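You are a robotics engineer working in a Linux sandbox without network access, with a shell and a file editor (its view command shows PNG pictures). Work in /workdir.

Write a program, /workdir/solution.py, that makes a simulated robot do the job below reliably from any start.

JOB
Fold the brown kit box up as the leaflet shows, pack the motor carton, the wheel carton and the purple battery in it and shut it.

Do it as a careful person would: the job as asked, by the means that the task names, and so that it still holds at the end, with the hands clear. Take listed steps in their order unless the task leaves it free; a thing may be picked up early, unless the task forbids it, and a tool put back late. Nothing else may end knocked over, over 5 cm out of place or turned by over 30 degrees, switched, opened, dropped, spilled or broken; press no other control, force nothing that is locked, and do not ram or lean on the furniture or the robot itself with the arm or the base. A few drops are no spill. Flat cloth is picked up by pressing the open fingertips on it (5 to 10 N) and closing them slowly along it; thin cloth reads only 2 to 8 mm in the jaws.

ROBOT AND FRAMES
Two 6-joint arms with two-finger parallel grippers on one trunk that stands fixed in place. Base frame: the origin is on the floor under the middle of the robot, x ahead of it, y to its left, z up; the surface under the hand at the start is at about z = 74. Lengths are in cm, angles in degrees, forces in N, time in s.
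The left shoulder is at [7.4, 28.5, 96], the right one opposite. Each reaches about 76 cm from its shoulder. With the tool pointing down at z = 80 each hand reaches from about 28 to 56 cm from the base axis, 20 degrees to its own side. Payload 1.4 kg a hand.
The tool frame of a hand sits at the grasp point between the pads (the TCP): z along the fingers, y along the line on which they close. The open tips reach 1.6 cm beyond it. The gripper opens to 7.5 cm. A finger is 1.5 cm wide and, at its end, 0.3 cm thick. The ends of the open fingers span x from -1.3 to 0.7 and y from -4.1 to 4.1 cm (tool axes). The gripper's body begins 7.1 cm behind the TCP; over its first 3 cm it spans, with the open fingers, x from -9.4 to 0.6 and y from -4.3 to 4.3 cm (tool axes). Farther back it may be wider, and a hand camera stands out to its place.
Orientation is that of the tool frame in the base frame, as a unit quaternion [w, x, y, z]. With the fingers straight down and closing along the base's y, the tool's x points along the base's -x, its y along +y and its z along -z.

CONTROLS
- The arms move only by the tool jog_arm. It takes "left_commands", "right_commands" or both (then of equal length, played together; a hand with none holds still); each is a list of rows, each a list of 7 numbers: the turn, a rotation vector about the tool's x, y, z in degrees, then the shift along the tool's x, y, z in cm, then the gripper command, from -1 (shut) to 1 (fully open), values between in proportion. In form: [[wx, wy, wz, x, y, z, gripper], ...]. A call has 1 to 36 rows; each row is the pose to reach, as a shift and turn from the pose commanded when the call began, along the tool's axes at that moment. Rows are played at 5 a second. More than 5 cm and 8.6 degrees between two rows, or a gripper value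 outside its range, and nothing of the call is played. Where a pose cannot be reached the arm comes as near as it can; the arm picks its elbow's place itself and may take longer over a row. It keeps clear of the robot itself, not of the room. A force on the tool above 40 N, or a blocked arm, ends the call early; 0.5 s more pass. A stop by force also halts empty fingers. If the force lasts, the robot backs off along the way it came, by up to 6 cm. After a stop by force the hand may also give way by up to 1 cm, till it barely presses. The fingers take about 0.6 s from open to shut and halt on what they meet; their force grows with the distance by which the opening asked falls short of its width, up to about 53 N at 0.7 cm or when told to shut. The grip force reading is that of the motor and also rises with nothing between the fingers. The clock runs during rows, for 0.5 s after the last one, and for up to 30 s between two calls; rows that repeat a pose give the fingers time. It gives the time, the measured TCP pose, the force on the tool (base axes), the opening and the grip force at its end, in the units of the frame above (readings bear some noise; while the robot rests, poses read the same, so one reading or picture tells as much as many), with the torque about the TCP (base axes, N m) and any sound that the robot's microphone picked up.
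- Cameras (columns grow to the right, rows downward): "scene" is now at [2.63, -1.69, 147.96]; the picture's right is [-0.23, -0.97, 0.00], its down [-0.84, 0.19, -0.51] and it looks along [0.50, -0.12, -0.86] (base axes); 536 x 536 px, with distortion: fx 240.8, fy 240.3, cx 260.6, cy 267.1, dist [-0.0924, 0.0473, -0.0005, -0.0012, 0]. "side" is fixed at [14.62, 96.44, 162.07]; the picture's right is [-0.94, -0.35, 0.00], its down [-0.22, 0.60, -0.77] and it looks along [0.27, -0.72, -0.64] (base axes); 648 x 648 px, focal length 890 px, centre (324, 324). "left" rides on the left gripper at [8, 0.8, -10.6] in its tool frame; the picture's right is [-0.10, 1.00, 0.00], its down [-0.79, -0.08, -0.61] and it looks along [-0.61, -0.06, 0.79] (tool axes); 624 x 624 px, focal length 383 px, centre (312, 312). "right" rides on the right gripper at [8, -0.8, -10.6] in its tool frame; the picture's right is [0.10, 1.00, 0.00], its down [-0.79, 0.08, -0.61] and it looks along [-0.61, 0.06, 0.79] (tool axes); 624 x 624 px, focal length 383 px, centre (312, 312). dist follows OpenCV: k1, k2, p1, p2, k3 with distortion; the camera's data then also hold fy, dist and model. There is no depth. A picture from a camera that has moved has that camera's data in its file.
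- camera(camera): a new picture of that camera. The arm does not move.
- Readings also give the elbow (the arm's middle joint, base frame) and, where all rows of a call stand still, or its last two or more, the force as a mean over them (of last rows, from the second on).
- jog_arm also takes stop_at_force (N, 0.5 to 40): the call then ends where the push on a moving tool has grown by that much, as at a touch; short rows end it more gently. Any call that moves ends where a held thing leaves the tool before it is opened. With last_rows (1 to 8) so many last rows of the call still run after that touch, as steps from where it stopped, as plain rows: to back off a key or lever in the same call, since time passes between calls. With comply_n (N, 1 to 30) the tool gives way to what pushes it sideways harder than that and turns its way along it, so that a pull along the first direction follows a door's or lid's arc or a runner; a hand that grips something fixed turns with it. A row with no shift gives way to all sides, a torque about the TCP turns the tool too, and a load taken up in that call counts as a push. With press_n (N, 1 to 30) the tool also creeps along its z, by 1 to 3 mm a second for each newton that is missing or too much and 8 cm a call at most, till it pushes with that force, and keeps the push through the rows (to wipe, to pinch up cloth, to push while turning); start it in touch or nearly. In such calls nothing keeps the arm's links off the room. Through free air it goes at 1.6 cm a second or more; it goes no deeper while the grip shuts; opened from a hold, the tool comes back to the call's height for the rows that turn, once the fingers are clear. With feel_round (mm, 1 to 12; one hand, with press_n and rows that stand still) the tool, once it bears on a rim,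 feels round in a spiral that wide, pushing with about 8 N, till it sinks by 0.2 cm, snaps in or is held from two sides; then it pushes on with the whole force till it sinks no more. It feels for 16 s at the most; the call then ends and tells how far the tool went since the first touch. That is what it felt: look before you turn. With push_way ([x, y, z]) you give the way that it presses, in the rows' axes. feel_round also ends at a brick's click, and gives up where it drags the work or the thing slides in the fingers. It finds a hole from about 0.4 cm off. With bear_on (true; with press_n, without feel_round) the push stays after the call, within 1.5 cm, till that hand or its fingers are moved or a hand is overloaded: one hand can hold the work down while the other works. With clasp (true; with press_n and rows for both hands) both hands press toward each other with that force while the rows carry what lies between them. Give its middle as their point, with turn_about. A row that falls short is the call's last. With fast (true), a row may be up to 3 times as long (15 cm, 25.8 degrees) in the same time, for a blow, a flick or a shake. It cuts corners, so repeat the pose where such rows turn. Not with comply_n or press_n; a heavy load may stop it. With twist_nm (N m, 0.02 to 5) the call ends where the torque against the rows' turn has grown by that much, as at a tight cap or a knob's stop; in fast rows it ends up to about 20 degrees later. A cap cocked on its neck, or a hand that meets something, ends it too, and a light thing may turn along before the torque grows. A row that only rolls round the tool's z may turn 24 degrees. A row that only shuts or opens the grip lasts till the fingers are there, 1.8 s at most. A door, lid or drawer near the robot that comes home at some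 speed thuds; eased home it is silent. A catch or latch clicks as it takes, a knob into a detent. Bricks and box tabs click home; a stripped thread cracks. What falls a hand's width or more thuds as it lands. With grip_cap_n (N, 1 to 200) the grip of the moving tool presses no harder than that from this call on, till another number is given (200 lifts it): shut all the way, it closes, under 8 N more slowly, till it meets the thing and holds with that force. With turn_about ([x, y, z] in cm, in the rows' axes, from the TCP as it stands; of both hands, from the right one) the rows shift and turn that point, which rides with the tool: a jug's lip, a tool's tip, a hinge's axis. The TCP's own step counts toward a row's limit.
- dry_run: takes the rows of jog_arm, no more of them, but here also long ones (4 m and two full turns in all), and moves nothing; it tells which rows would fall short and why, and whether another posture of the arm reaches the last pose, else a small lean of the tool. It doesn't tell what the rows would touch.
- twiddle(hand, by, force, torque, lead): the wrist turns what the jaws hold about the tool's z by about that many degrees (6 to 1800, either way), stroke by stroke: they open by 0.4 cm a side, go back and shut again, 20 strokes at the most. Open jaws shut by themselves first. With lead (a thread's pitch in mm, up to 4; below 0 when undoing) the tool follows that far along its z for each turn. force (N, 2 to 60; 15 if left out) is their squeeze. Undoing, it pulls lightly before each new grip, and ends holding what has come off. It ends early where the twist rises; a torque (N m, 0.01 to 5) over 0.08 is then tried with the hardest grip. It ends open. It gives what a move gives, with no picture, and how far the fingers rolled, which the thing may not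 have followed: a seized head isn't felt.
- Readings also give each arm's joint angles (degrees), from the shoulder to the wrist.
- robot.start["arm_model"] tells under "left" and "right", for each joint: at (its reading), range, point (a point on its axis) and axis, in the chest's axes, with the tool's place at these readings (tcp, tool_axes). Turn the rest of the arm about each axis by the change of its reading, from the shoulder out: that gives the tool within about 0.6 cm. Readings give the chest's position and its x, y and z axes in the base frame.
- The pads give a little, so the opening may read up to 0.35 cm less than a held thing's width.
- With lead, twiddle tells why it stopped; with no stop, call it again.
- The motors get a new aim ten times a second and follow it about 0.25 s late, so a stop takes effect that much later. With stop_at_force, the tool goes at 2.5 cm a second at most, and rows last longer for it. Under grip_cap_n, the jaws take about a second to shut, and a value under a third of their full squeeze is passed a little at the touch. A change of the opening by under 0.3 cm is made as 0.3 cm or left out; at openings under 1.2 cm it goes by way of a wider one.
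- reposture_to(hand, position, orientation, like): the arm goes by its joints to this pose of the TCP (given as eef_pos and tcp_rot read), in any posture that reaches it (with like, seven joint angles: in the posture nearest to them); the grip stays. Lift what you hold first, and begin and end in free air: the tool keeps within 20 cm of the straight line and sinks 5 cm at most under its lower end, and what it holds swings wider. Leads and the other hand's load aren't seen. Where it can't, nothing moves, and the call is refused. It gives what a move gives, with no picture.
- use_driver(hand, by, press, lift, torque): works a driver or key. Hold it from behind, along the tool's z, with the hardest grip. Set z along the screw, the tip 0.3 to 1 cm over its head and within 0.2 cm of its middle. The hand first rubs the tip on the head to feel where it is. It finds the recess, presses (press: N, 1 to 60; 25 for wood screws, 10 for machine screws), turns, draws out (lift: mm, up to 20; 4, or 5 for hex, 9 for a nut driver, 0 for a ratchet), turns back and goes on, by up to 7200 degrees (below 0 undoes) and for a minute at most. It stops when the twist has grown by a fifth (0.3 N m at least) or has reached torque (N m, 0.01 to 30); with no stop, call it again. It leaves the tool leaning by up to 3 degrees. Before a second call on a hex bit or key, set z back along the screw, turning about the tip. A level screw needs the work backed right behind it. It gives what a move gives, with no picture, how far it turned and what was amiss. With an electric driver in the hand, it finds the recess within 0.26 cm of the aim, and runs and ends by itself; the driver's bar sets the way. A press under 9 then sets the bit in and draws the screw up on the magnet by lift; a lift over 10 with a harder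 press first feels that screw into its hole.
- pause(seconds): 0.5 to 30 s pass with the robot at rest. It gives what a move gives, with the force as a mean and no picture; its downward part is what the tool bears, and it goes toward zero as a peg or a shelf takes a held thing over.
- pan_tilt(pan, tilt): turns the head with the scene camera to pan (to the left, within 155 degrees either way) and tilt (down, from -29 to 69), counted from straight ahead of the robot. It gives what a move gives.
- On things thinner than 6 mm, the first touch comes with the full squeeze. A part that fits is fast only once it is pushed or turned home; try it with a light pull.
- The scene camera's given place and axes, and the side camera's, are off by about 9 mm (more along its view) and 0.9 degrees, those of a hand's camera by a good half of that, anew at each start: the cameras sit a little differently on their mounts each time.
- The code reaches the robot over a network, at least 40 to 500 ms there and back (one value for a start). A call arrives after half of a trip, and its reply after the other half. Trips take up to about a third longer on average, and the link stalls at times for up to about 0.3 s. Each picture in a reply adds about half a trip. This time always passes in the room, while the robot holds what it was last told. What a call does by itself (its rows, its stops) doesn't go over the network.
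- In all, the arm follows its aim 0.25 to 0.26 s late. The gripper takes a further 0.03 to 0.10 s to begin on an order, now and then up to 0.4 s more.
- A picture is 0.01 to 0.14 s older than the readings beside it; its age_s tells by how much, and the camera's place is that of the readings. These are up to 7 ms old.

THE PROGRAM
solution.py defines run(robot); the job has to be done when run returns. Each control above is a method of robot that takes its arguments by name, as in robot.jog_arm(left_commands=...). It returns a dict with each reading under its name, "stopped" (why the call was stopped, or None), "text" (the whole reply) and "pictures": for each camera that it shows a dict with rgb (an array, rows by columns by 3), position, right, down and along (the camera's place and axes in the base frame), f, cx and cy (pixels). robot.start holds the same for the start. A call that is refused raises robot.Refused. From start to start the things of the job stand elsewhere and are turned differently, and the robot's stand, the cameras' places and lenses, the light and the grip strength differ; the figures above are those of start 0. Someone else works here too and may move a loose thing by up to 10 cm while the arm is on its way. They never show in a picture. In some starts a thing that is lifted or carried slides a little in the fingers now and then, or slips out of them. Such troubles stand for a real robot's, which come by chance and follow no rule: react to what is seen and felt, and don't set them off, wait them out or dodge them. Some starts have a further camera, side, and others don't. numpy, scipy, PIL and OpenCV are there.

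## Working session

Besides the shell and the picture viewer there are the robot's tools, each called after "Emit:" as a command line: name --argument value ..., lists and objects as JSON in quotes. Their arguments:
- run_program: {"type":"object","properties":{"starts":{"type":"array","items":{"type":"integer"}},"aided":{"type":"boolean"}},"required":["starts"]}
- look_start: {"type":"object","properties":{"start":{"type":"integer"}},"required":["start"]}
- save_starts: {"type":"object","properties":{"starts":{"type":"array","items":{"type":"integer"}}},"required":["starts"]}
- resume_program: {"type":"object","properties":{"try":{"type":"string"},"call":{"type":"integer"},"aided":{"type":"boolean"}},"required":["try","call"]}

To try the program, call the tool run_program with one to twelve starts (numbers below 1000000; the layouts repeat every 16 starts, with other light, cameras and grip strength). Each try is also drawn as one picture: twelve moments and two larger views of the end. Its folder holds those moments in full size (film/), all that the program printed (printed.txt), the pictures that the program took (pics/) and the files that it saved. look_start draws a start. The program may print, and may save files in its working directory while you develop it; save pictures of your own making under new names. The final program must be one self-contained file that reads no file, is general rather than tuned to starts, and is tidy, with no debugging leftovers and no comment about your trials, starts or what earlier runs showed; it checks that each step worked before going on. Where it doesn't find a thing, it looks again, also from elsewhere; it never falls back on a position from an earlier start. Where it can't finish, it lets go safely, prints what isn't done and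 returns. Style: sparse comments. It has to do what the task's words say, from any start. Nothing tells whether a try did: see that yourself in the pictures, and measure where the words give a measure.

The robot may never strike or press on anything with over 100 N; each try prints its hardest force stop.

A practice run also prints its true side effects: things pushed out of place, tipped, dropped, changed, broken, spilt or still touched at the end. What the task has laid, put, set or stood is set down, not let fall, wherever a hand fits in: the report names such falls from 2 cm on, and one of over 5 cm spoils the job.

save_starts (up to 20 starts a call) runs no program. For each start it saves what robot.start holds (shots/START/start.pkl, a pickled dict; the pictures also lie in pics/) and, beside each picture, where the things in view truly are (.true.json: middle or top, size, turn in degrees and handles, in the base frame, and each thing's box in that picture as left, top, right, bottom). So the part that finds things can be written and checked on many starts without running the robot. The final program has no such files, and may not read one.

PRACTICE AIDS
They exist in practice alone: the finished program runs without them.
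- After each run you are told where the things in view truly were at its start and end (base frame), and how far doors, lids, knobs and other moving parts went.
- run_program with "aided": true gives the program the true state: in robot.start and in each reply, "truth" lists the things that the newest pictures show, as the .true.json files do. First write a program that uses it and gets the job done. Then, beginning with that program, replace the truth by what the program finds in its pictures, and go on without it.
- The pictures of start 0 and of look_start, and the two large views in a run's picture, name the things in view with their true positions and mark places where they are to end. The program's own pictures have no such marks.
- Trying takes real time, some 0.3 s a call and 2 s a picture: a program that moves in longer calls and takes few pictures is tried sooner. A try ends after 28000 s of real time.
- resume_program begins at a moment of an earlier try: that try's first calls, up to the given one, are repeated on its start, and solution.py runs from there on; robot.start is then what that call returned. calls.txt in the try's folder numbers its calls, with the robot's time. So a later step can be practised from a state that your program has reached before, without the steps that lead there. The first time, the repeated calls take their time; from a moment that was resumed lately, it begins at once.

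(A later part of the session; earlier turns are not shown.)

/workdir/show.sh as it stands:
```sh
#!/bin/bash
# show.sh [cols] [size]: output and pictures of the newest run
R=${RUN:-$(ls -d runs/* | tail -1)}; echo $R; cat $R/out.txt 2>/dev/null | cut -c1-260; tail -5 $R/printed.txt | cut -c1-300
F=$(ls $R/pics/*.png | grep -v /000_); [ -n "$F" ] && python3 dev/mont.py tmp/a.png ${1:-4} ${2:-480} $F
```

```bash
cd /workdir && cat dev/kin.py dev/model.py dev/see.py dev/sight.py
```

```text
import itertools
import math

import cv2
import numpy as np
from scipy.fft import fft2, ifft2
from scipy.optimize import least_squares
from scipy.spatial.transform import Rotation as Rot

X, Y, Z = np.eye(3)
DOWN = np.diag([-1.0, 1.0, -1.0])
HANDS = ('left', 'right')
SIDE = {'left': 1.0, 'right': -1.0}
LIMITS = np.array([[-148, 173], [-88, 118], [2, 175], [-88, 88], [2, 178], [-118, 118]], float)
V = lambda *a: np.array(a, float)


def quat_R(q):
    return Rot.from_quat([q[1], q[2], q[3], q[0]]).as_matrix()


def R_quat(R):
    q = Rot.from_matrix(R).as_quat()
    return [float(v) for v in (q[3], q[0], q[1], q[2])]


def unit(v):
    v = np.asarray(v, float)
    return v / np.linalg.norm(v)


def rot(axis, deg):
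    return cv2.Rodrigues(unit(axis) * math.radians(deg))[0]


def rotvec(R):
    return np.degrees(Rot.from_matrix(R).as_rotvec())


TOOL0 = np.array([[0, 0, 1.0], [0, 1, 0], [-1, 0, 0]])


def fk(h, q, links=False):
    s = SIDE[h]
    R1 = rot(Z, -s * q[0])
    sh = V(6, 30 * s, 96) + R1 @ V(2, 0, 0)
    el = sh + R1 @ rot(Y, q[1]) @ V(0, 0, 26.4)
    R3 = R1 @ rot(Y, q[1] + q[2] - 90)
    j4 = el + R3 @ V(24.5, 0, 6)
    R4 = R3 @ rot(Y, q[3])
    w = j4 + R4 @ V(7.4, 0, 0)
    R = R4 @ rot(Z, s * (q[4] - 90)) @ rot(X, -s * q[5]) @ TOOL0
    p = w + R @ V(4.4, 0, 16.63)
    return (p, R, (sh, el, j4, w, R4)) if links else (p, R)


def ik(h, p, R):
    s = SIDE[h]
    w = p - R @ V(4.4, 0, 16.63) - V(6, 30 * s, 96)
    yaw = math.degrees(math.atan2(w[1], w[0]))
    Rl = rot(Z, -yaw) @ R
    z = Rl[:, 2]
    side = math.degrees(math.asin(np.clip(z[1], -1, 1)))
    pitch = math.atan2(-z[2], z[0])
    r = math.hypot(w[0], w[1]) - 2 - 7.4 * math.cos(pitch)
    u = w[2] + 7.4 * math.sin(pitch)
    a, b, d = 26.4, math.hypot(24.5, 6), math.hypot(r, u)
    if d > a + b - 0.05 or d < 5:
        return None
    q2 = 90 - math.degrees(math.atan2(u, r) + math.acos((a * a + d * d - b * b) / (2 * a * d)))
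    q3 = 180 - math.degrees(math.acos((a * a + b * b - d * d) / (2 * a * b))) + math.degrees(math.atan2(6, 24.5))
    pitch = math.degrees(pitch)
    M = (rot(Y, pitch) @ rot(Z, side)).T @ Rl @ TOOL0.T
    roll = math.degrees(math.atan2(M[2, 1], M[1, 1]))
    return V(-s * yaw, q2, q3, pitch + 90 - q2 - q3, 90 + s * side, -s * roll)


def margin(h, p, R):
    q = ik(h, p, R)
    return -99.0 if q is None else float(min((q - LIMITS[:, 0]).min(), (LIMITS[:, 1] - q).min()))


def jacobian(h, q):
    p, R = fk(h, q)
    J = np.zeros((6, 6))
    for j in range(6):
        p2, R2 = fk(h, q + 0.01 * np.eye(6)[j])
        J[:3, j] = (p2 - p) / 0.01
        J[3:, j] = rotvec(R2 @ R.T) / 0.01
    return J


def turned(vector):
    return cv2.Rodrigues(np.radians(np.asarray(vector, float)))[0]


def tool(z, x):
    """The tool's axes with the fingers along z and the camera's side towards x."""
    z = unit(z)
    x = unit(np.asarray(x, float) - z * (z @ x))
    return np.column_stack([x, np.cross(z, x), z])

# The kit box in its own frame: u across, v towards the lid, w up, from the middle of the floor's underside.
CARD = 0.3


def _panels():
    both = lambda half: half + [(-u, v) for u, v in half[::-1]]
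    P = {
        'floor': (None, None, both([(9.15, -8.65), (9.15, 8.62)])),
        'front wall': ('floor', (0, -8.65, 0, -1), both([(9.22, -13.45), (9.22, -8.65)])),
        'wall top': ('front wall', (0, -13.45, 0, -1), both([(8.85, -14.15), (8.85, -13.45)])),
        'inner wall': ('wall top', (0, -14.15, 0, -1), both([(3.2, -18.6), (3.4, -19.0), (6.6, -19.0), (6.8, -18.6), (8.6, -18.6), (8.8, -14.15)])),
        'back wall': ('floor', (0, 8.62, 0, 1), both([(9.15, 8.62), (9.15, 13.5)])),
        'lid': ('back wall', (0, 13.5, 0, 1), both([(8.7, 13.5), (8.7, 29.75)])),
        'lid flap': ('lid', (0, 29.75, 0, 1), both([(8.2, 29.75), (7.0, 33.7)])),
    }
    for name, s in (('left', -1), ('right', 1)):
        m = lambda pts: [(s * u, v) for u, v in pts][::s]
        P[name + ' side'] = ('floor', (s * 9.15, 0, s, 0), m([(9.15, -8.3), (13.95, -8.3), (13.95, 8.33), (9.15, 8.33)]))
        P[name + ' front ear'] = (name + ' side', (0, -8.3, 0, -1), m([(9.4, -14.2), (12.7, -14.2), (13.7, -12.3), (13.7, -8.3), (9.4, -8.3)]))
        P[name + ' back ear'] = (name + ' side', (0, 8.33, 0, 1), m([(9.4, 8.33), (13.7, 8.33), (13.7, 12.0), (12.7, 13.8), (9.4, 13.8)]))
        P[name + ' lid wing'] = ('lid', (s * 8.7, 0, s, 0), m([(8.7, 14.1), (9.8, 14.5), (11.4, 16.15), (12.65, 18.4), (12.65, 27.5), (8.7, 29.0)]))
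    return {n: (p, h, np.array(q, float)) for n, (p, h, q) in P.items()}


PANELS = _panels()
NAMES = list(PANELS)
SLOTS = [np.array([(s * 3.15, -8.25), (s * 3.15, -7.72), (s * 6.85, -7.72), (s * 6.85, -8.25)][::s]) for s in (-1, 1)]


def frames(angles):
    """For each panel the turn and shift that take it from the flat blank to its place."""
    F = {'floor': (np.eye(3), np.zeros(3))}
    for n, (parent, hinge, _) in PANELS.items():
        if parent:
            R, t = F[parent]
            at = V(hinge[0], hinge[1], CARD / 2)
            H = rot(np.cross(V(*hinge[2:], 0), Z), angles.get(n, 0.0))
            F[n] = R @ H, t + R @ (at - H @ at)
    return F


def _sites(step=1.3):
    """Short pieces of the cut edges and creases: panel, middle, half length as a vector, and the child for a crease."""
    out = []
    for k, (n, (parent, hinge, poly)) in enumerate(PANELS.items()):
        for ring in [poly] + (SLOTS if n == 'floor' else []):
            for a, b in zip(ring, np.roll(ring, -1, 0)):
                length = np.linalg.norm(b - a)
                count = max(1, round(length / step))
                for i in range(count if length > 0.8 else 0):
                    mid = a + (b - a) * (i + 0.5) / count
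                    on = [c for c, (p, h, _) in PANELS.items() if n in (c, p) and h and abs((mid - h[:2]) @ h[2:]) < 0.01]
                    if n not in on:
                        out.append((k, *mid, CARD / 2, *((b - a) / count / 2), 0, NAMES.index(on[0]) if on else -1))
    out = np.array(out)
    return out[:, 0].astype(int), out[:, 1:4], out[:, 4:7], out[:, 7].astype(int)


SITE_PANEL, SITE_AT, SITE_HALF, SITE_CHILD = _sites()


def inside(poly, q):
    a, b = poly[:, None], np.roll(poly, -1, 0)[:, None]
    with np.errstate(divide='ignore', invalid='ignore'):
        cross = ((a[..., 1] > q[:, 1]) != (b[..., 1] > q[:, 1])) & (
            q[:, 0] < a[..., 0] + (q[:, 1] - a[..., 1]) * (b[..., 0] - a[..., 0]) / (b[..., 1] - a[..., 1]))
    return cross.sum(0) % 2 == 1


def hidden(F, eye, P, slack=0.5):
    """Which of the points P some panel hides from the eye."""
    out = np.zeros(len(P), bool)
    far = np.linalg.norm(P - eye, axis=1)
    for n, (R, t) in F.items():
        e, q = (eye - t) @ R, (P - t) @ R
        with np.errstate(divide='ignore', invalid='ignore'):
            s = (CARD / 2 - e[2]) / (q[:, 2] - e[2])
        cut = (s > 0) & ((1 - s) * far > slack) & (abs(q[:, 2] - CARD / 2) > 0.2)
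        if cut.any():
            out[cut] |= inside(PANELS[n][2], e[:2] + (q[cut, :2] - e[:2]) * s[cut, None])
    return out

class View:
    """A picture with its camera; R holds the camera's right, down and along as columns."""
    def __init__(s, pic):
        s.rgb = pic['rgb']
        s.p, s.R = np.array(pic['position'], float), np.array([pic['right'], pic['down'], pic['along']], float).T
        s.K = np.array([[pic['f'], 0, pic['cx']], [0, pic.get('fy', pic['f']), pic['cy']], [0, 0, 1]], float)
        if 'dist' in pic:
            s.rgb = cv2.undistort(s.rgb, s.K, np.array(pic['dist'], float))
        c = cv2.GaussianBlur(s.rgb.astype(np.float32), (0, 0), 0.6)
        s.grey = np.log(c[..., :2].mean(2) + 10)
        s.free = np.ones(s.grey.shape, np.uint8)

    def project(s, P, pose=None):
        p, R = pose or (s.p, s.R)
        q = (P - p) @ R
        return q[..., :2] / np.maximum(q[..., 2:], 1e-3) * s.K.diagonal()[:2] + s.K[:2, 2]

    def ground(s, uv, z):
        d = np.concatenate([(uv - s.K[:2, 2]) / s.K.diagonal()[:2], np.ones_like(uv[..., :1])], -1) @ s.R.T
        return s.p + d * (z - s.p[2]) / d[..., 2:]

    def sample(s, image, uv):
        flat = uv.reshape(len(uv), -1, 2).astype(np.float32)
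        return cv2.remap(image, flat, None, cv2.INTER_LINEAR, borderMode=cv2.BORDER_CONSTANT).reshape(uv.shape[:-1])


def placed(angles):
    F = frames(angles)
    R = np.array([F[n][0] for n in NAMES])[SITE_PANEL]
    t = np.array([F[n][1] for n in NAMES])[SITE_PANEL]
    return F, R, np.einsum('nij,nj->ni', R, SITE_AT) + t


class Edges:
    """How well the picture shows each piece of edge, at offsets across its expected place."""
    def __init__(s, view, pose, angles, reach, which=None):
        eye = pose[0]
        F, R, P = placed(angles)
        half, up = np.einsum('nij,nj->ni', R, SITE_HALF), R[:, :, 2]
        out = np.cross(half, up)
        out /= np.linalg.norm(out, axis=1, keepdims=True)
        look = eye - P
        face = np.sign((look * up).sum(1))
        crease = SITE_CHILD >= 0
        bend = np.array([angles.get(n, 0.0) for n in NAMES])[SITE_CHILD] * crease
        shows = ~crease & ((look * out).sum(1) > 0)
        s.lift = np.where(shows, 0, face * CARD / 2)[:, None] * up
        s.lift -= (crease * face * CARD / 2 * np.tan(np.radians(np.clip(bend, 0, 100)) / 2))[:, None] * out
        P = P + s.lift
        uv = view.project(P, pose)
        along = (view.project(P + half, pose) - view.project(P - half, pose)) / 2
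        length = np.linalg.norm(along, axis=1)
        normal = along[:, ::-1] * [-1, 1] / (length[:, None] + 1e-6)
        across = lambda d: abs(((view.project(P + d, pose) - uv) * normal).sum(1))
        width = np.where(crease, across(0.3 * out), shows * across(CARD / 2 * up))
        ok = (((P - eye) @ pose[1][:, 2]) > 4) & (length > 1.5) & (view.sample(view.free, uv) > 0)
        ok &= ~crease | (abs((look * up).sum(1)) > 0.15 * np.linalg.norm(look, axis=1))
        if which is not None:
            ok &= which
        ok[ok] = ~hidden(F, eye, P[ok])
        s.view, s.ids = view, np.flatnonzero(ok)
        s.uv, s.normal, s.lift = uv[ok], normal[ok], s.lift[ok]
        s.offsets = np.arange(-reach, reach + 0.1, 0.5)
        if not ok.any():
            s.odds = np.zeros((0, len(s.offsets)))
            return
        pad = 16
        steps = np.arange(-reach - pad / 2, reach + pad / 2 + 0.1, 0.5)
        grid = (s.uv[:, None, None] + steps[:, None, None] * s.normal[:, None, None]
                + np.linspace(-0.85, 0.85, 9)[:, None] * along[ok][:, None, None])
        grey, seen = view.sample(view.grey, grid).mean(2), view.sample(view.free, grid).min(2) > 0
        rows, mid = np.arange(len(grey))[:, None], np.arange(len(s.offsets)) + pad
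        at = lambda k: grey[rows, mid + k]
        flank = np.clip(np.round(2 * width[ok] + 3), 4, pad).astype(int)[:, None]
        core = np.clip(np.round(width[ok]), 1, 4).astype(int)[:, None]
        line = np.minimum(at(flank), at(-flank)) - (at(core) + at(0) + at(-core)) / 3
        step = abs(at(2) + at(3) - at(-2) - at(-3) - 0.3 * (at(8) - at(-8))) / 2
        flat = (crease & (bend < 20))[ok, None]
        sure = (shows & (width > 0.6))[ok, None]
        strength = np.where(flat, line / 0.018, np.where(sure, np.maximum(line / 0.05, np.minimum(step / 0.04, 0.8)),
                                                         np.maximum(line / 0.05, step / 0.025)))
        strength = np.maximum(strength, 0)
        odds = 0.05 + strength ** 2 / (1 + strength ** 2) * (1 + 0.15 * np.minimum(strength, 6))
        valid = seen[rows, mid] & seen[rows, mid + flank] & seen[rows, mid - flank]
        s.odds = np.where(valid, odds, 0.2)

    def shift(s, pose, P):
        return ((s.view.project(P[s.ids] + s.lift, pose) - s.uv) * s.normal).sum(1)

    def match(s, shift, sigma):
        """The likely offset of each piece near the given one, and its weight."""
        near = np.exp(-0.5 * ((s.offsets - shift[:, None]) / sigma) ** 2)
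        w = near * s.odds ** 2
        total = w.sum(1) + 1e-9
        level = total / (near.sum(1) + 1e-9)
        return (w * s.offsets).sum(1) / total, level / (level + 0.1)

    def score(s, shift):
        k = np.clip(np.round((shift - s.offsets[0]) * 2), 0, len(s.offsets) - 1).astype(int)
        return np.log(s.odds[np.arange(len(k)), k] / 0.2)


def refine(views, state, x0, spread, sigmas=(6, 4, 3, 2, 1.5, 1), which=None):
    """Fits x to the edges in the views; state(x) gives each camera's pose in the box's frame, and the angles."""
    x = np.array(x0, float)
    for sigma in sigmas:
        poses, angles = state(x)
        edges = [Edges(v, p, angles, np.ceil(3 * sigma + 2), which) for v, p in zip(views, poses)]

        def shifts(x):
            poses, angles = state(x)
            P = placed(angles)[2]
            return [e.shift(p, P) for e, p in zip(edges, poses)]
        zero = np.concatenate(shifts(x))
        J = np.array([np.concatenate(shifts(x + 0.01 * d)) - zero for d in np.eye(len(x))]).T / 0.01
        cuts, dx = np.cumsum([len(e.ids) for e in edges])[:-1], np.zeros(len(x))
        for _ in range(8):
            now = np.split(J @ dx, cuts)
            aim, w = map(np.concatenate, zip(*[e.match(d, sigma) for e, d in zip(edges, now)]))
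            w = w / (1.0 + 0.3 * sigma ** 2)
            info = J.T @ (J * w[:, None])
            new = np.linalg.solve(info + np.diag(spread ** -2.0), J.T @ (w * aim) + (x0 - x) / spread ** 2)
            dx += 1.5 * (new - dx)
        x += dx
    scores = [e.score(d) for e, d in zip(edges, np.split(J @ dx, cuts))]
    return x, info, edges, scores


def cardish(view):
    """Leaves out of the view what is not coloured like card or wood."""
    c = cv2.GaussianBlur(view.rgb.astype(np.float32), (0, 0), 1.5)
    warm = (c[..., 0] - c[..., 2]) / (c[..., 0] + 8)
    other = cv2.morphologyEx((warm < 0.3).astype(np.uint8), cv2.MORPH_OPEN, np.ones((7, 7)))
    view.free = 1 - cv2.dilate(other, np.ones((7, 7)))
    return view


def search(view, middle, reach, yaws, scale, count=4):
    """The likeliest places (x, y, yaw) of the flat blank within reach of middle."""
    n = cv2.getOptimalDFTSize(int(2 * (reach + 36) * scale))
    axis = (np.arange(n) - n // 2) / scale
    P = np.stack([*np.meshgrid(middle[0] + axis, middle[1] + axis), np.full((n, n), middle[2] + CARD)], -1)
    uv = view.project(P)
    seen = cv2.erode(view.sample(view.free, uv) * ((P - view.p) @ view.R[:, 2] > 3), np.ones((5, 5)))
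    g = cv2.GaussianBlur(view.sample(cv2.GaussianBlur(view.grey, (0, 0), 0.1 + scale / 4), uv), (0, 0), 0.3 * scale)
    xx, yy, xy = (cv2.Sobel(g, -1, *d, ksize=3) for d in ((2, 0), (0, 2), (1, 1)))
    lines = (xx - yy + 2j * xy) * (xx + yy > 0) * seen
    lines /= abs(lines) + 4 * np.median(abs(lines[lines != 0])) if lines.any() else 1
    spectrum = fft2(lines.astype(np.complex64))
    at = np.concatenate([SITE_AT + t * SITE_HALF for t in (-0.75, -0.25, 0.25, 0.75)]) @ [1, 1j, 0]
    way = np.tile(SITE_HALF @ [1, 1j, 0], 4)
    near = abs(axis) <= reach
    found = []
    for yaw in yaws:
        turn = np.exp(1j * np.radians(yaw))
        q, pattern = at * turn * scale, np.zeros((n, n), np.complex64)
        np.add.at(pattern, (np.round(q.imag).astype(int), np.round(q.real).astype(int)), -(way * turn) ** 2 / abs(way))
        fit = ifft2(spectrum * fft2(pattern).conj()).real[near][:, near]
        i, j = np.unravel_index(fit.argmax(), fit.shape)
        found.append((fit[i, j], middle[0] + axis[near][j], middle[1] + axis[near][i], yaw))
    best = []
    for _, *x in sorted(found, reverse=True):
        if all((abs(np.subtract(x, b)) > (2, 2, 3)).any() for b in best):
            best.append(np.array(x))
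    return best[:count]


PARKED = {h: Aim((27, 42 * SIDE[h], 98), DOWN, OPEN) for h in HANDS}


class Box:
    """Where the box is believed to stand, and how far each panel is folded."""
    def __init__(s, x, y, yaw):
        s.angles = {n: 0.0 for n in NAMES[1:]}
        s.move(x, y, yaw)

    def move(s, x, y, yaw):
        s.place = V(x, y, yaw)
        s.o, s.R = V(x, y, TABLE), rot(Z, yaw)

    def folded(s, angles):
        other = Box(*s.place)
        other.angles = {**s.angles, **angles}
        return other

    def at(s, *uvw):
        return s.o + s.R @ np.ravel(uvw)

    def local(s, p):
        return (p - s.o) @ s.R

    def aim(s, p, R, gap=0.0, F=(0, 0, 0), at=TIP):
        return Aim(s.at(p), s.R @ R, gap, s.R @ F, at)


def fit_blank(view, guesses, spread, sigmas):
    """The camera's pose over the flat blank: score, pose, and the information on shifts and turns about a point ahead of it."""
    best = None
    ahead = view.R[:, 2] * 15
    for x, y, yaw in guesses:
        B = rot(Z, yaw)
        pivot, arm, R = B.T @ (view.p + ahead - (x, y, TABLE)), -B.T @ ahead, B.T @ view.R
        state = lambda d: ([(pivot + d[:3] + turned(d[3:]) @ arm, turned(d[3:]) @ R)], {})
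        d, info, _, (score,) = refine([view], state, np.zeros(6), spread, sigmas)
        if best is None or score.sum() > best[0].sum():
            best = score, state(d)[0][0], info
    return best if len(best[0]) > 50 and best[0].mean() > 0.85 else None


def find_blank(body):
    for pan, tilt in ((None, None), (10, 55), (-10, 62), (25, 62)):
        if pan is not None:
            body.call('pan_tilt', pan=pan, tilt=tilt)
        view = body.view('scene')
        guesses = search(view, V(42, 8, TABLE), 26, np.arange(-180, 180, 2), 3)
        fit = fit_blank(view, guesses, V(3, 3, 1, 0.7, 0.7, 3), (2, 1.5, 1, 1))
        if fit:
            p, R = fit[1]
            yaw = rotvec(view.R @ R.T)[2]
            aside = rot(Z, yaw) @ (p - R[:, 2] * p[2] / R[2, 2])
            return Box(*(view.ground(view.K[:2, 2], TABLE) - aside)[:2], yaw)
    raise Trouble('the flat box was not found')


def fingertips(views):
    """The ends of the open fingers in the picture and on the tool; they are dark in every view."""
    red = np.max([cv2.GaussianBlur(v.rgb[..., 0].astype(np.float32), (0, 0), 0.5) for v in views], 0)
    ends, found = np.array([(0.5, s * (OPEN / 2 + 0.15), 1.55) for s in (-1, 1)]), []
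    for corner in views[0].project(ends, views[0].eye).astype(int) - 40:
        w = cv2.resize(red[corner[1]:corner[1] + 90, corner[0]:corner[0] + 80], None, fx=4, fy=4, interpolation=cv2.INTER_CUBIC)
        dark = w < (np.percentile(w[200:], 5) + np.median(w[:200])) / 2
        labels = cv2.connectedComponents(cv2.morphologyEx(dark.astype(np.uint8), cv2.MORPH_OPEN, np.ones((9, 9))))[1]
        ys, xs = np.nonzero(labels == np.bincount(labels[-1], minlength=2)[1:].argmax() + 1)
        if not len(ys):
            raise Trouble('a fingertip does not show in its camera')
        found.append(corner + V(xs[ys < ys.min() + 16].mean() + 0.5, ys.min()) / 4 - 0.5)
    return np.array(found), ends


def survey_poses(arm, box, count):
    """Poses over the blank that differ widely in their joints, the first looking straight down."""
    poses = []
    for v, out, across, roll in itertools.product((-6, 8), (0.1, 0.5, 0.9), (-0.5, 0, 0.5), (-90, -45, 0, 45, 90)):
        target = box.at(0, v, 0)
        radial = unit(target - (6, 30 * SIDE[arm.name], TABLE))
        R = tool(radial * out + np.cross(Z, radial) * across - Z, rot(Z, roll) @ -radial)
        aim = Aim(target - R[:, 2] * 11 / math.sqrt(-R[2, 2]) - R[:, 0] * 2, R, OPEN)
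        parts = aim.p + np.array([(8, 0, -12), (-9, 0, -12), (0, 0, -20)]) @ R.T
        if arm.room(aim) > 10 and parts[:, 0].min() > 24 and parts[:, 2].min() > TABLE + 10 and parts[:, 0].max() < box.o[0] + 14:
            poses.append((aim, arm.joints(aim), (R @ V(-0.3, 0, 0.95))[2]))
    if len(poses) < count:
        raise Trouble(f'the box is out of the {arm.name} hand\'s reach')
    chosen = [min(poses, key=lambda p: p[2])]
    while len(chosen) < count:
        chosen.append(max(poses, key=lambda p: min(np.linalg.norm((p[1] - c[1]) * (2, 2, 2, 1, 1, 0.6)) for c in chosen)))
    return [c[0] for c in chosen]


def adjust(body, box, rough, sightings, tips):
    """Fits the joints' errors, the cameras' mounts and the blank's place to all that was seen."""
    def misses(x):
        B, out = rot(Z, x[2]), [(x[:3] - rough) / body.doubt]
        for h, errors in zip(HANDS, x[3:].reshape(2, 12)):
            out.append(errors / np.repeat([3.5, 0.5, 0.5], [6, 3, 3]))
            for view, (p, R), weight in sightings[h]:
                P, C = view.arm.camera(view.q, view.eye, errors[:6], errors[6:])
                P, C = B.T @ (P - (*x[:2], TABLE)), B.T @ C
                out.append(weight @ np.r_[P + 15 * C[:, 2] - p - 15 * R[:, 2], rotvec(C @ R.T)])
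            if h in tips:
                view, pixels, ends = tips[h]
                out.append((view.project(ends, (view.eye[0] + errors[6:9], turned(errors[9:]) @ view.eye[1])) - pixels).ravel())
        return np.concatenate(out)
    x = np.concatenate([box.place] + [np.r_[a.offset, a.mount] for a in body.arm.values()])
    x = least_squares(misses, x, loss='soft_l1', f_scale=2.0, x_scale='jac', max_nfev=30).x
    box.move(*x[:3])
    for arm, errors in zip(body.arm.values(), x[3:].reshape(2, 12)):
        arm.offset, arm.mount = errors[:6], errors[6:]
        arm.aim = Aim(*fk(arm.name, arm.sent - arm.way * arm.slack + arm.sag + arm.offset), arm.aim.gap, at=np.zeros(3)).on(TIP)
    return misses(x)


def calibrate(body, box):
    rough, sightings, tips = box.place, {h: [] for h in HANDS}, {}
    for h, arm in body.arm.items():
        views = []
        for aim in survey_poses(arm, box, 10):
            body.swing(**{h: aim})
            view = body.view(h)
            views.append(view)
            fit = fit_blank(view, [box.place], V(1, 1, 1, 2, 2, 2), (6, 4, 3, 2, 1.5, 1)) if sightings[h] else None
            fit = fit or fit_blank(view, search(view, box.o, 7, box.place[2] + np.arange(-12, 13, 1.5), 4), V(3, 3, 3, 6, 6, 3), (10, 8, 6, 4, 3, 2, 1.5, 1, 1))
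            if fit:
                noise = np.linalg.inv(fit[2] + 1e-3 * np.eye(6)) + np.diag(np.repeat([0.12, 0.3], 3) ** 2)
                sightings[h].append((view, fit[1], np.linalg.cholesky(np.linalg.inv(noise)).T))
                if len(sightings[h]) >= 6:
                    tips[h] = (view, *fingertips(views))
                m = adjust(body, box, rough, sightings, tips)
                print(h, len(fit[0]), round(fit[0].mean(), 2), 'rms', np.sqrt((m ** 2).mean()).round(2), arm.offset.round(1), arm.mount.round(2), box.place.round(2))  #DEV
            else: print(h, 'missed')  #DEV
            if h in tips:
                break
        else:
            raise Trouble(f'the {h} camera did not make out the flat box')
        body.swing(**{h: PARKED[h]})
```

```bash
cd /workdir && cat dev/mock.py dev/calls.py dev/lib.py dev/mont.py dev/e38.py dev/e39.py; ./show.sh 4 480; ls runs/080_start11 runs/080_start11/film
```

```text
import sys, json, glob, os, runpy, pickle
sys.path.insert(0,'/workdir/dev')
from kin import *
import coll
class Mock:
    body=None
    class Refused(Exception): pass
    def __init__(s, n):
        s.start=pickle.load(open(f'/workdir/shots/{n}/start.pkl','rb'))
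        T={}
        for f in glob.glob(f'/workdir/shots/{n}/pics/*.true.json'):
            for t in json.load(open(f))['things']: T[t['name']]=t
        if len(sys.argv)>4: T['brown kit box']['centre'][:2]=map(float,sys.argv[2:4]); T['brown kit box']['yaw']=float(sys.argv[4])
        s.start['truth']=list(T.values()); s.trace=[]; s.near={}
        s.cur=dict(s.start,text='clock: 0'); s.P={h:(np.array(s.start[h+'_eef_pos']),quat_R(s.start[h+'_tcp_rot'])) for h in HANDS}
    def resume(s, body, T):
        s.cur['truth']=list(T.values())
        for h,a in body.arm.items(): s.P[h]=fk(h,a.sent); s.put(h,*fk(h,a.q))
    def put(s,h,p,R): s.cur[h+'_eef_pos']=list(p); s.cur[h+'_tcp_rot']=R_quat(R)
    def reposture_to(s,hand,position,orientation):
        s.P[hand]=np.array(position),quat_R(orientation); s.put(hand,*s.P[hand]); return dict(s.cur)
    def jog_arm(s, left_commands=None, right_commands=None, **kw):
        part=sys._getframe(3).f_locals['part']; hands=sys._getframe(3).f_locals['hands']; body=sys._getframe(3).f_locals['s']
        f=sys._getframe(3); 
        while f.f_code.co_name in ('play','go','swing','<lambda>','push','land','leave'): f=f.f_back
        for row in part:
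            Q={h:(row[hands.index(h)][0],row[hands.index(h)][2]) if h in hands else (body.arm[h].sent,body.arm[h].aim) for h in HANDS}
            A={h:ik(h,Q[h][1].tcp,Q[h][1].R) for h in HANDS}; g={h:Q[h][1].gap for h in HANDS}
            v=[coll.apart(A['left'],A['right'],*g.values()),coll.apart(Q['left'][0],Q['right'][0],*g.values()),min(min(coll.plate(h,A[h],g[h]),coll.plate(h,Q[h][0],g[h])) for h in HANDS),min(coll.floor(h,A[h],g[h]) for h in HANDS),min(body.arm[h].room(Q[h][1]) for h in HANDS),0]
            k=f"""{f.f_code.co_name}:{f.f_lineno}:{f.f_locals.get("side",f.f_locals.get("name",""))}"""; s.near[k]=np.minimum(s.near.get(k,99),v)
        off=np.max([abs(r[0]-body.arm[h].joints(r[2])) for row in part for h,r in zip(hands,row)],0); s.near[k][5]=min(s.near[k][5],-max(np.linalg.norm(rotvec(fk(h,r[0])[1].T@fk(h,body.arm[h].joints(r[2]))[1])) for h,r in zip(hands,part[-1])))
        if os.environ.get('OFF') and off.max()>9: print(sys._getframe(1).f_globals['D'].calls+1,k,off.round(0),np.max([np.linalg.norm(fk(h,r[0])[0]-fk(h,body.arm[h].joints(r[2]))[0]) for row in part for h,r in zip(hands,row)]).round(1))
        for row in part: s.trace.append({h:(dict(vars(row[hands.index(h)][2])) if h in hands else dict(vars(body.arm[h].aim))) for h in HANDS})
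        for h,rows in (('left',left_commands),('right',right_commands)):
            if rows is None: continue
            assert 1<=len(rows)<=36
            p0,R0=s.P[h]; pp,Rp=p0,R0
            for row in rows:
                R=R0@turned(row[:3]); p=p0+R0@row[3:6]
                k=3 if kw.get('fast') else 1
                assert np.linalg.norm(p-pp)<=5*k and np.linalg.norm(rotvec(R.T@Rp))<=8.6*k, ('row too long',np.linalg.norm(p-pp),np.linalg.norm(rotvec(R.T@Rp)))
                pp,Rp=p,R
            s.P[h]=(p,R); s.put(h,*fk(h,body.arm[h].joints(part[-1][hands.index(h)][2]))); s.cur[h+'_finger_gap']=(rows[-1][6]+1)*3.75 or (6.0 if kw.get('grip_cap_n',200)<30 else 0)
        s.cur['clock']+=len(part)*0.2+0.7
        return dict(s.cur)
    def camera(s,camera): return dict(pictures={camera:s.start['pictures'].get(camera,s.start['pictures']['scene'])},truth=s.cur['truth'])
    def pause(s,seconds): return s.cur
    def pan_tilt(s,**k): return s.cur
if __name__=='__main__':
    os.chdir('/workdir/tmp')
    m=Mock(int(sys.argv[1])); runpy.run_path(os.environ.get('SOL','/workdir/solution.py'))['run'](m); pickle.dump(m.trace,open('trace.pkl','wb'))
    bad=[l for l in open('out.txt') if 'FAILED' in l or 'cannot' in l]
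    print(bad or 'mock ok', round(m.cur['clock']))
    for k,v in m.near.items():
        if (v<(2,1.5,1,0.5,4,-15)).any(): print('  near',k,'arms/sent/plate/table/joint/endlag',v.round(1))
# calls.py run first last : readings of a run in the box frame
import sys; exec(open('/workdir/dev/lib.py').read())
d=glob.glob(f'/workdir/runs/{sys.argv[1]}*')[0]
log,pics=pickle.load(open(d+'/log.pkl','rb')); cps=pickle.load(open(d+'/cps.pkl','rb'))
S=pickle.loads(cps[min((k for k in cps if isinstance(k,int)),key=lambda k:abs(k-int(sys.argv[2])))]); box=Box(*S['box']['place'])
for n,c,r in log:
    if int(sys.argv[2])<=n<=int(sys.argv[3]) and 'left_eef_pos' in r:
        out=[]
        for h in HANDS:
            a=S['arms'][h]; q=ik(h,np.array(r[h+'_eef_pos']),quat_R(r[h+'_tcp_rot'])); p,R=fk(h,q+a['offset']); g=r[h+'_finger_gap']
            out+=[h[0],box.local(p+R@V(.6,g/2,1.6)).round(1),box.local(p+R@V(.6,-g/2,1.6)).round(1),(np.array(r[h+'_force'])@box.R).round(0)]
        print(n,c[:5],*out,r['stopped'] or '')
import sys,pickle,json,glob,os,time
for _f in ('kin','model','see','body','sight'): exec(open(f'/workdir/dev/{_f}.py').read())
np.set_printoptions(suppress=True,linewidth=200,precision=2)
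def draw(view,pose,angles,scores=None,edges=None,k=1):
    im=cv2.resize(view.rgb[...,::-1],None,fx=k,fy=k,interpolation=cv2.INTER_CUBIC).copy()
    e=Edges(view,pose,angles,2); sc=e.score(np.zeros(len(e.ids)))
    for p,s in zip(e.uv,sc): cv2.circle(im,(int((p[0]+.5)*k*8-4),int((p[1]+.5)*k*8-4)),10,(0,255,0) if s>0.3 else (0,0,255) if s<-0.3 else (0,255,255),-1,cv2.LINE_AA,3)
    return im
def grid(ims,cols,sz=None,out='/workdir/tmp/a.png'):
    ims=[cv2.resize(i,(sz,sz),interpolation=cv2.INTER_AREA) if sz else i for i in ims]
    while len(ims)%cols: ims.append(ims[0]*0)
    cv2.imwrite(out,np.vstack([np.hstack(ims[i:i+cols]) for i in range(0,len(ims),cols)]))
def start(n): return pickle.load(open(f'/workdir/shots/{n}/start.pkl','rb'))
def truth(n):
    return {t['name'].replace('brown kit box ',''):t for f in glob.glob(f'/workdir/shots/{n}/pics/*.true.json') for t in json.load(open(f))['things']}
def truebox(T): t=T['brown kit box']; return Box(*t['centre'][:2],t['yaw'])
import sys, glob, cv2, numpy as np, os
def mont(files, out, cols=3, sz=None, flip=False):
    ims=[]
    for f in files:
        im=cv2.imread(f)
        if flip and ('left' in f or 'right' in f): im=im[::-1,::-1].copy()
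        s=sz or 624
        im=cv2.resize(im,(s,int(s*im.shape[0]/im.shape[1])),interpolation=cv2.INTER_AREA if im.shape[1]>=s else cv2.INTER_CUBIC)
        if im.shape[0]!=s:
            c=np.zeros((s,s,3),np.uint8); h=min(s,im.shape[0]); c[:h]=im[:h]; im=c
        cv2.putText(im,os.path.basename(f)[:-4],(5,18),0,0.55,(0,255,255),1)
        ims.append(im)
    while len(ims)%cols: ims.append(np.zeros_like(ims[0]))
    cv2.imwrite(out,np.vstack([np.hstack(ims[i:i+cols]) for i in range(0,len(ims),cols)]))
if __name__=='__main__':
    mont(sys.argv[4:], sys.argv[1], int(sys.argv[2]), int(sys.argv[3]))
def exp(body, box):
    true_box(box); P.update(pics=1)
    for k in range(3):
        if box.angles['right side'] > 12: break
        attempt(body, box, start_far_side); look(body, box, right_side=13)
    attempt(body, box, raise_side, 'right'); look(body, box, right_side=50)
    home(body, box, 'right')
    start_near_side(body, box); home(body, box, 'right')
    overfold_far_side(body, box); look(body, box, left_side=35, right_side=80)
    attempt(body, box, raise_side, 'left', 150); look(body, box, left_side=80)
def exp(body, box):
    P.update(pics=1)
    for side in ('right', 'left'):
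        home(body, box)
        attempt(body, box, fold_front_ear, side); look(body, box, **{side + '_front_ear': 85})
    if min(box.angles[s + ' front ear'] for s in HANDS) < 60: return
    for k in range(3):
        attempt(body, box, start_front); look(body, box, front_wall=30)
        if box.angles['front wall'] > 10: break
    else: return
    attempt(body, box, roll_front); look(body, box)
runs/080_start11
[124 316s] roll: box -1.0 1.6 0.1 y2 t0 | WT 44 IW 1 FW 52 LFE 90 RFE 92 RS 79 LS 74 RBE -2 LBE -4 | r -1.0,-7.6,4.2 e -1.0,-0.8,-1.9 F 0,-0,0 g 4.9/0
[125 319s] roll: box -1.0 1.6 0.1 y2 t0 | WT 44 IW 1 FW 52 RFE 92 LFE 90 RS 79 LS 74 RBE -2 LBE -4 | r -0.5,-7.7,3.1 e -0.5,-1.3,-2.1 F -0,1,-2 g 4.3/0
[126 321s] roll: box -1.0 1.6 0.1 y2 t0 | WT 43 FW 51 IW 1 RFE 92 LFE 90 RS 79 LS 74 RBE -2 LBE -4 | r -0.3,-6.8,2.2 e -0.3,-0.8,-2.1 F -0,0,0 g 3.3/0
[127 324s] roll: box -1.0 1.6 0.1 y2 t0 | FW 61 WT 43 IW 1 RFE 92 LFE 90 RS 79 LS 74 RBE -2 LBE -4 | r -0.4,-5.9,2.1 e -0.4,0.2,-1.5 F -0,1,-0 g 3.0/0
[128 326s] roll: box -1.0 1.6 0.1 y2 t0 | FW 76 WT 34 IW -2 RFE 92 LFE 90 RS 79 LS 74 RBE -2 LBE -4 | r -0.4,-5.3,2.0 e -0.4,1.0,-0.8 F 0,2,-1 g 2.5/1
[129 328s] roll: box -1.0 1.6 0.1 y2 t0 | FW 81 WT 30 IW -2 RFE 92 LFE 90 RS 79 LS 74 RBE -2 LBE -4 | r -0.4,-5.7,2.0 e -0.4,1.1,-0.1 F 0,3,-2 g 2.1/3
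[130 328s] peek: box -1.0 1.6 0.1 y2 t0 | FW 81 WT 30 IW -2 RFE 92 LFE 90 RS 79 LS 74 RBE -2 LBE -4
[131 330s] shut: box -1.0 1.6 0.1 y1 t0 | WT 12 FW 86 IW -6 RFE 92 LFE 90 RS 79 LS 74 RBE -2 LBE -4 | r -0.3,-7.3,2.1 e -0.3,1.0,0.5 F 1,3,-3 g 0.3/9
[132 330s] peek: box -1.0 1.6 0.1 y1 t0 | WT 12 FW 86 IW -6 RFE 92 LFE 90 RS 79 LS 74 RBE -2 LBE -4
[135 334s] look: box -1.0 1.8 0.1 y2 t0 | WT 31 FW 57 RFE 91 LFE 90 RS 79 LS 74 RBE -2 LBE -4
runs/080_start11:
calls.txt
cps.pkl
film
film.png
log.pkl
out.txt
pics
printed.txt
solution.py

runs/080_start11/film:
00_281s.png
01_281s.png
02_296s.png
03_296s.png
04_296s.png
05_312s.png
06_312s.png
07_330s.png
08_330s.png
09_330s.png
10_338s.png
11_338s.png
```

```bash
cd /workdir && python3 dev/calls.py 080 120 133; cat runs/080_start11/calls.txt | tail -20; python3 dev/mont.py tmp/a.png 3 600 runs/080_start11/film/0{5,6,7,8,9}* runs/080_start11/pics/*side.png | head
```

```text
122 jog_a l [1.9 2.8 5.4] [-2.1  2.8  5.4] [ 1. -0.  3.] r [ -0.7 -11.9  14.1] [ -0.7 -12.1  14. ] [7. 4. 1.] 
123 jog_a l [ 1.5  3.1 -0.1] [-2.5  3.1 -0. ] [-1.  0. 12.] r [ -1.1 -12.    7.7] [ -1.1 -12.2   7.7] [-1. -1.  5.] 
124 jog_a l [ 1.5  3.  -0.1] [-2.5  3.  -0. ] [-3.  1. 14.] r [-1.8 -7.6  4.2] [ -1.8 -12.3   2.8] [-1. -1.  2.] 
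125 jog_a l [ 1.5  3.1 -0.1] [-2.5  3.1 -0. ] [-1.  1. 13.] r [-1.3 -7.7  3. ] [ -1.4 -11.8   1.8] [-8. -4.  2.] 
126 jog_a l [ 1.5  2.9 -0.1] [-2.5  3.  -0. ] [-1.  2. 13.] r [-1.2 -6.8  2.2] [ -1.2 -10.    1.2] [-4. -4.  1.] 
127 jog_a l [ 1.5  2.9 -0.1] [-2.5  3.  -0. ] [-2.  1. 14.] r [-1.2 -5.8  2. ] [-1.2 -8.8  1.3] [-7. -6.  2.] 
128 jog_a l [ 1.5  2.9 -0.1] [-2.5  3.  -0. ] [-0.  1. 14.] r [-1.2 -5.3  1.9] [-1.1 -7.7  1.5] [-6. -8.  1.] 
129 jog_a l [ 1.5  2.9 -0.1] [-2.5  2.9 -0. ] [-0.  1. 12.] r [-1.1 -5.4  2. ] [-1.1 -7.6  1.8] [-8. -9.  2.] 
131 jog_a l [ 1.5  2.9 -0.1] [-2.5  3.  -0. ] [-1.  1. 12.] r [-1.1 -7.   2. ] [-1.1 -7.3  2. ] [ -9. -10.   4.] 
133 jog_a l [ 1.5  2.9 -0.1] [-2.5  3.  -0. ] [-2.  1. 12.] r [-0.6 -5.8  1.8] [-0.6 -9.8  1.7] [-0. -0.  0.] 
119 305.8 s jog_arm
120 308.0 s jog_arm
121 308.0 s camera
122 309.9 s jog_arm
123 312.3 s jog_arm
124 316.3 s jog_arm
125 318.7 s jog_arm
126 321.1 s jog_arm
127 323.5 s jog_arm
128 325.9 s jog_arm
129 328.4 s jog_arm
130 328.4 s camera
131 330.1 s jog_arm
132 330.2 s camera
133 331.6 s jog_arm
134 333.8 s jog_arm
135 333.9 s camera
136 337.6 s jog_arm
137 337.6 s camera
138 337.8 s camera
```

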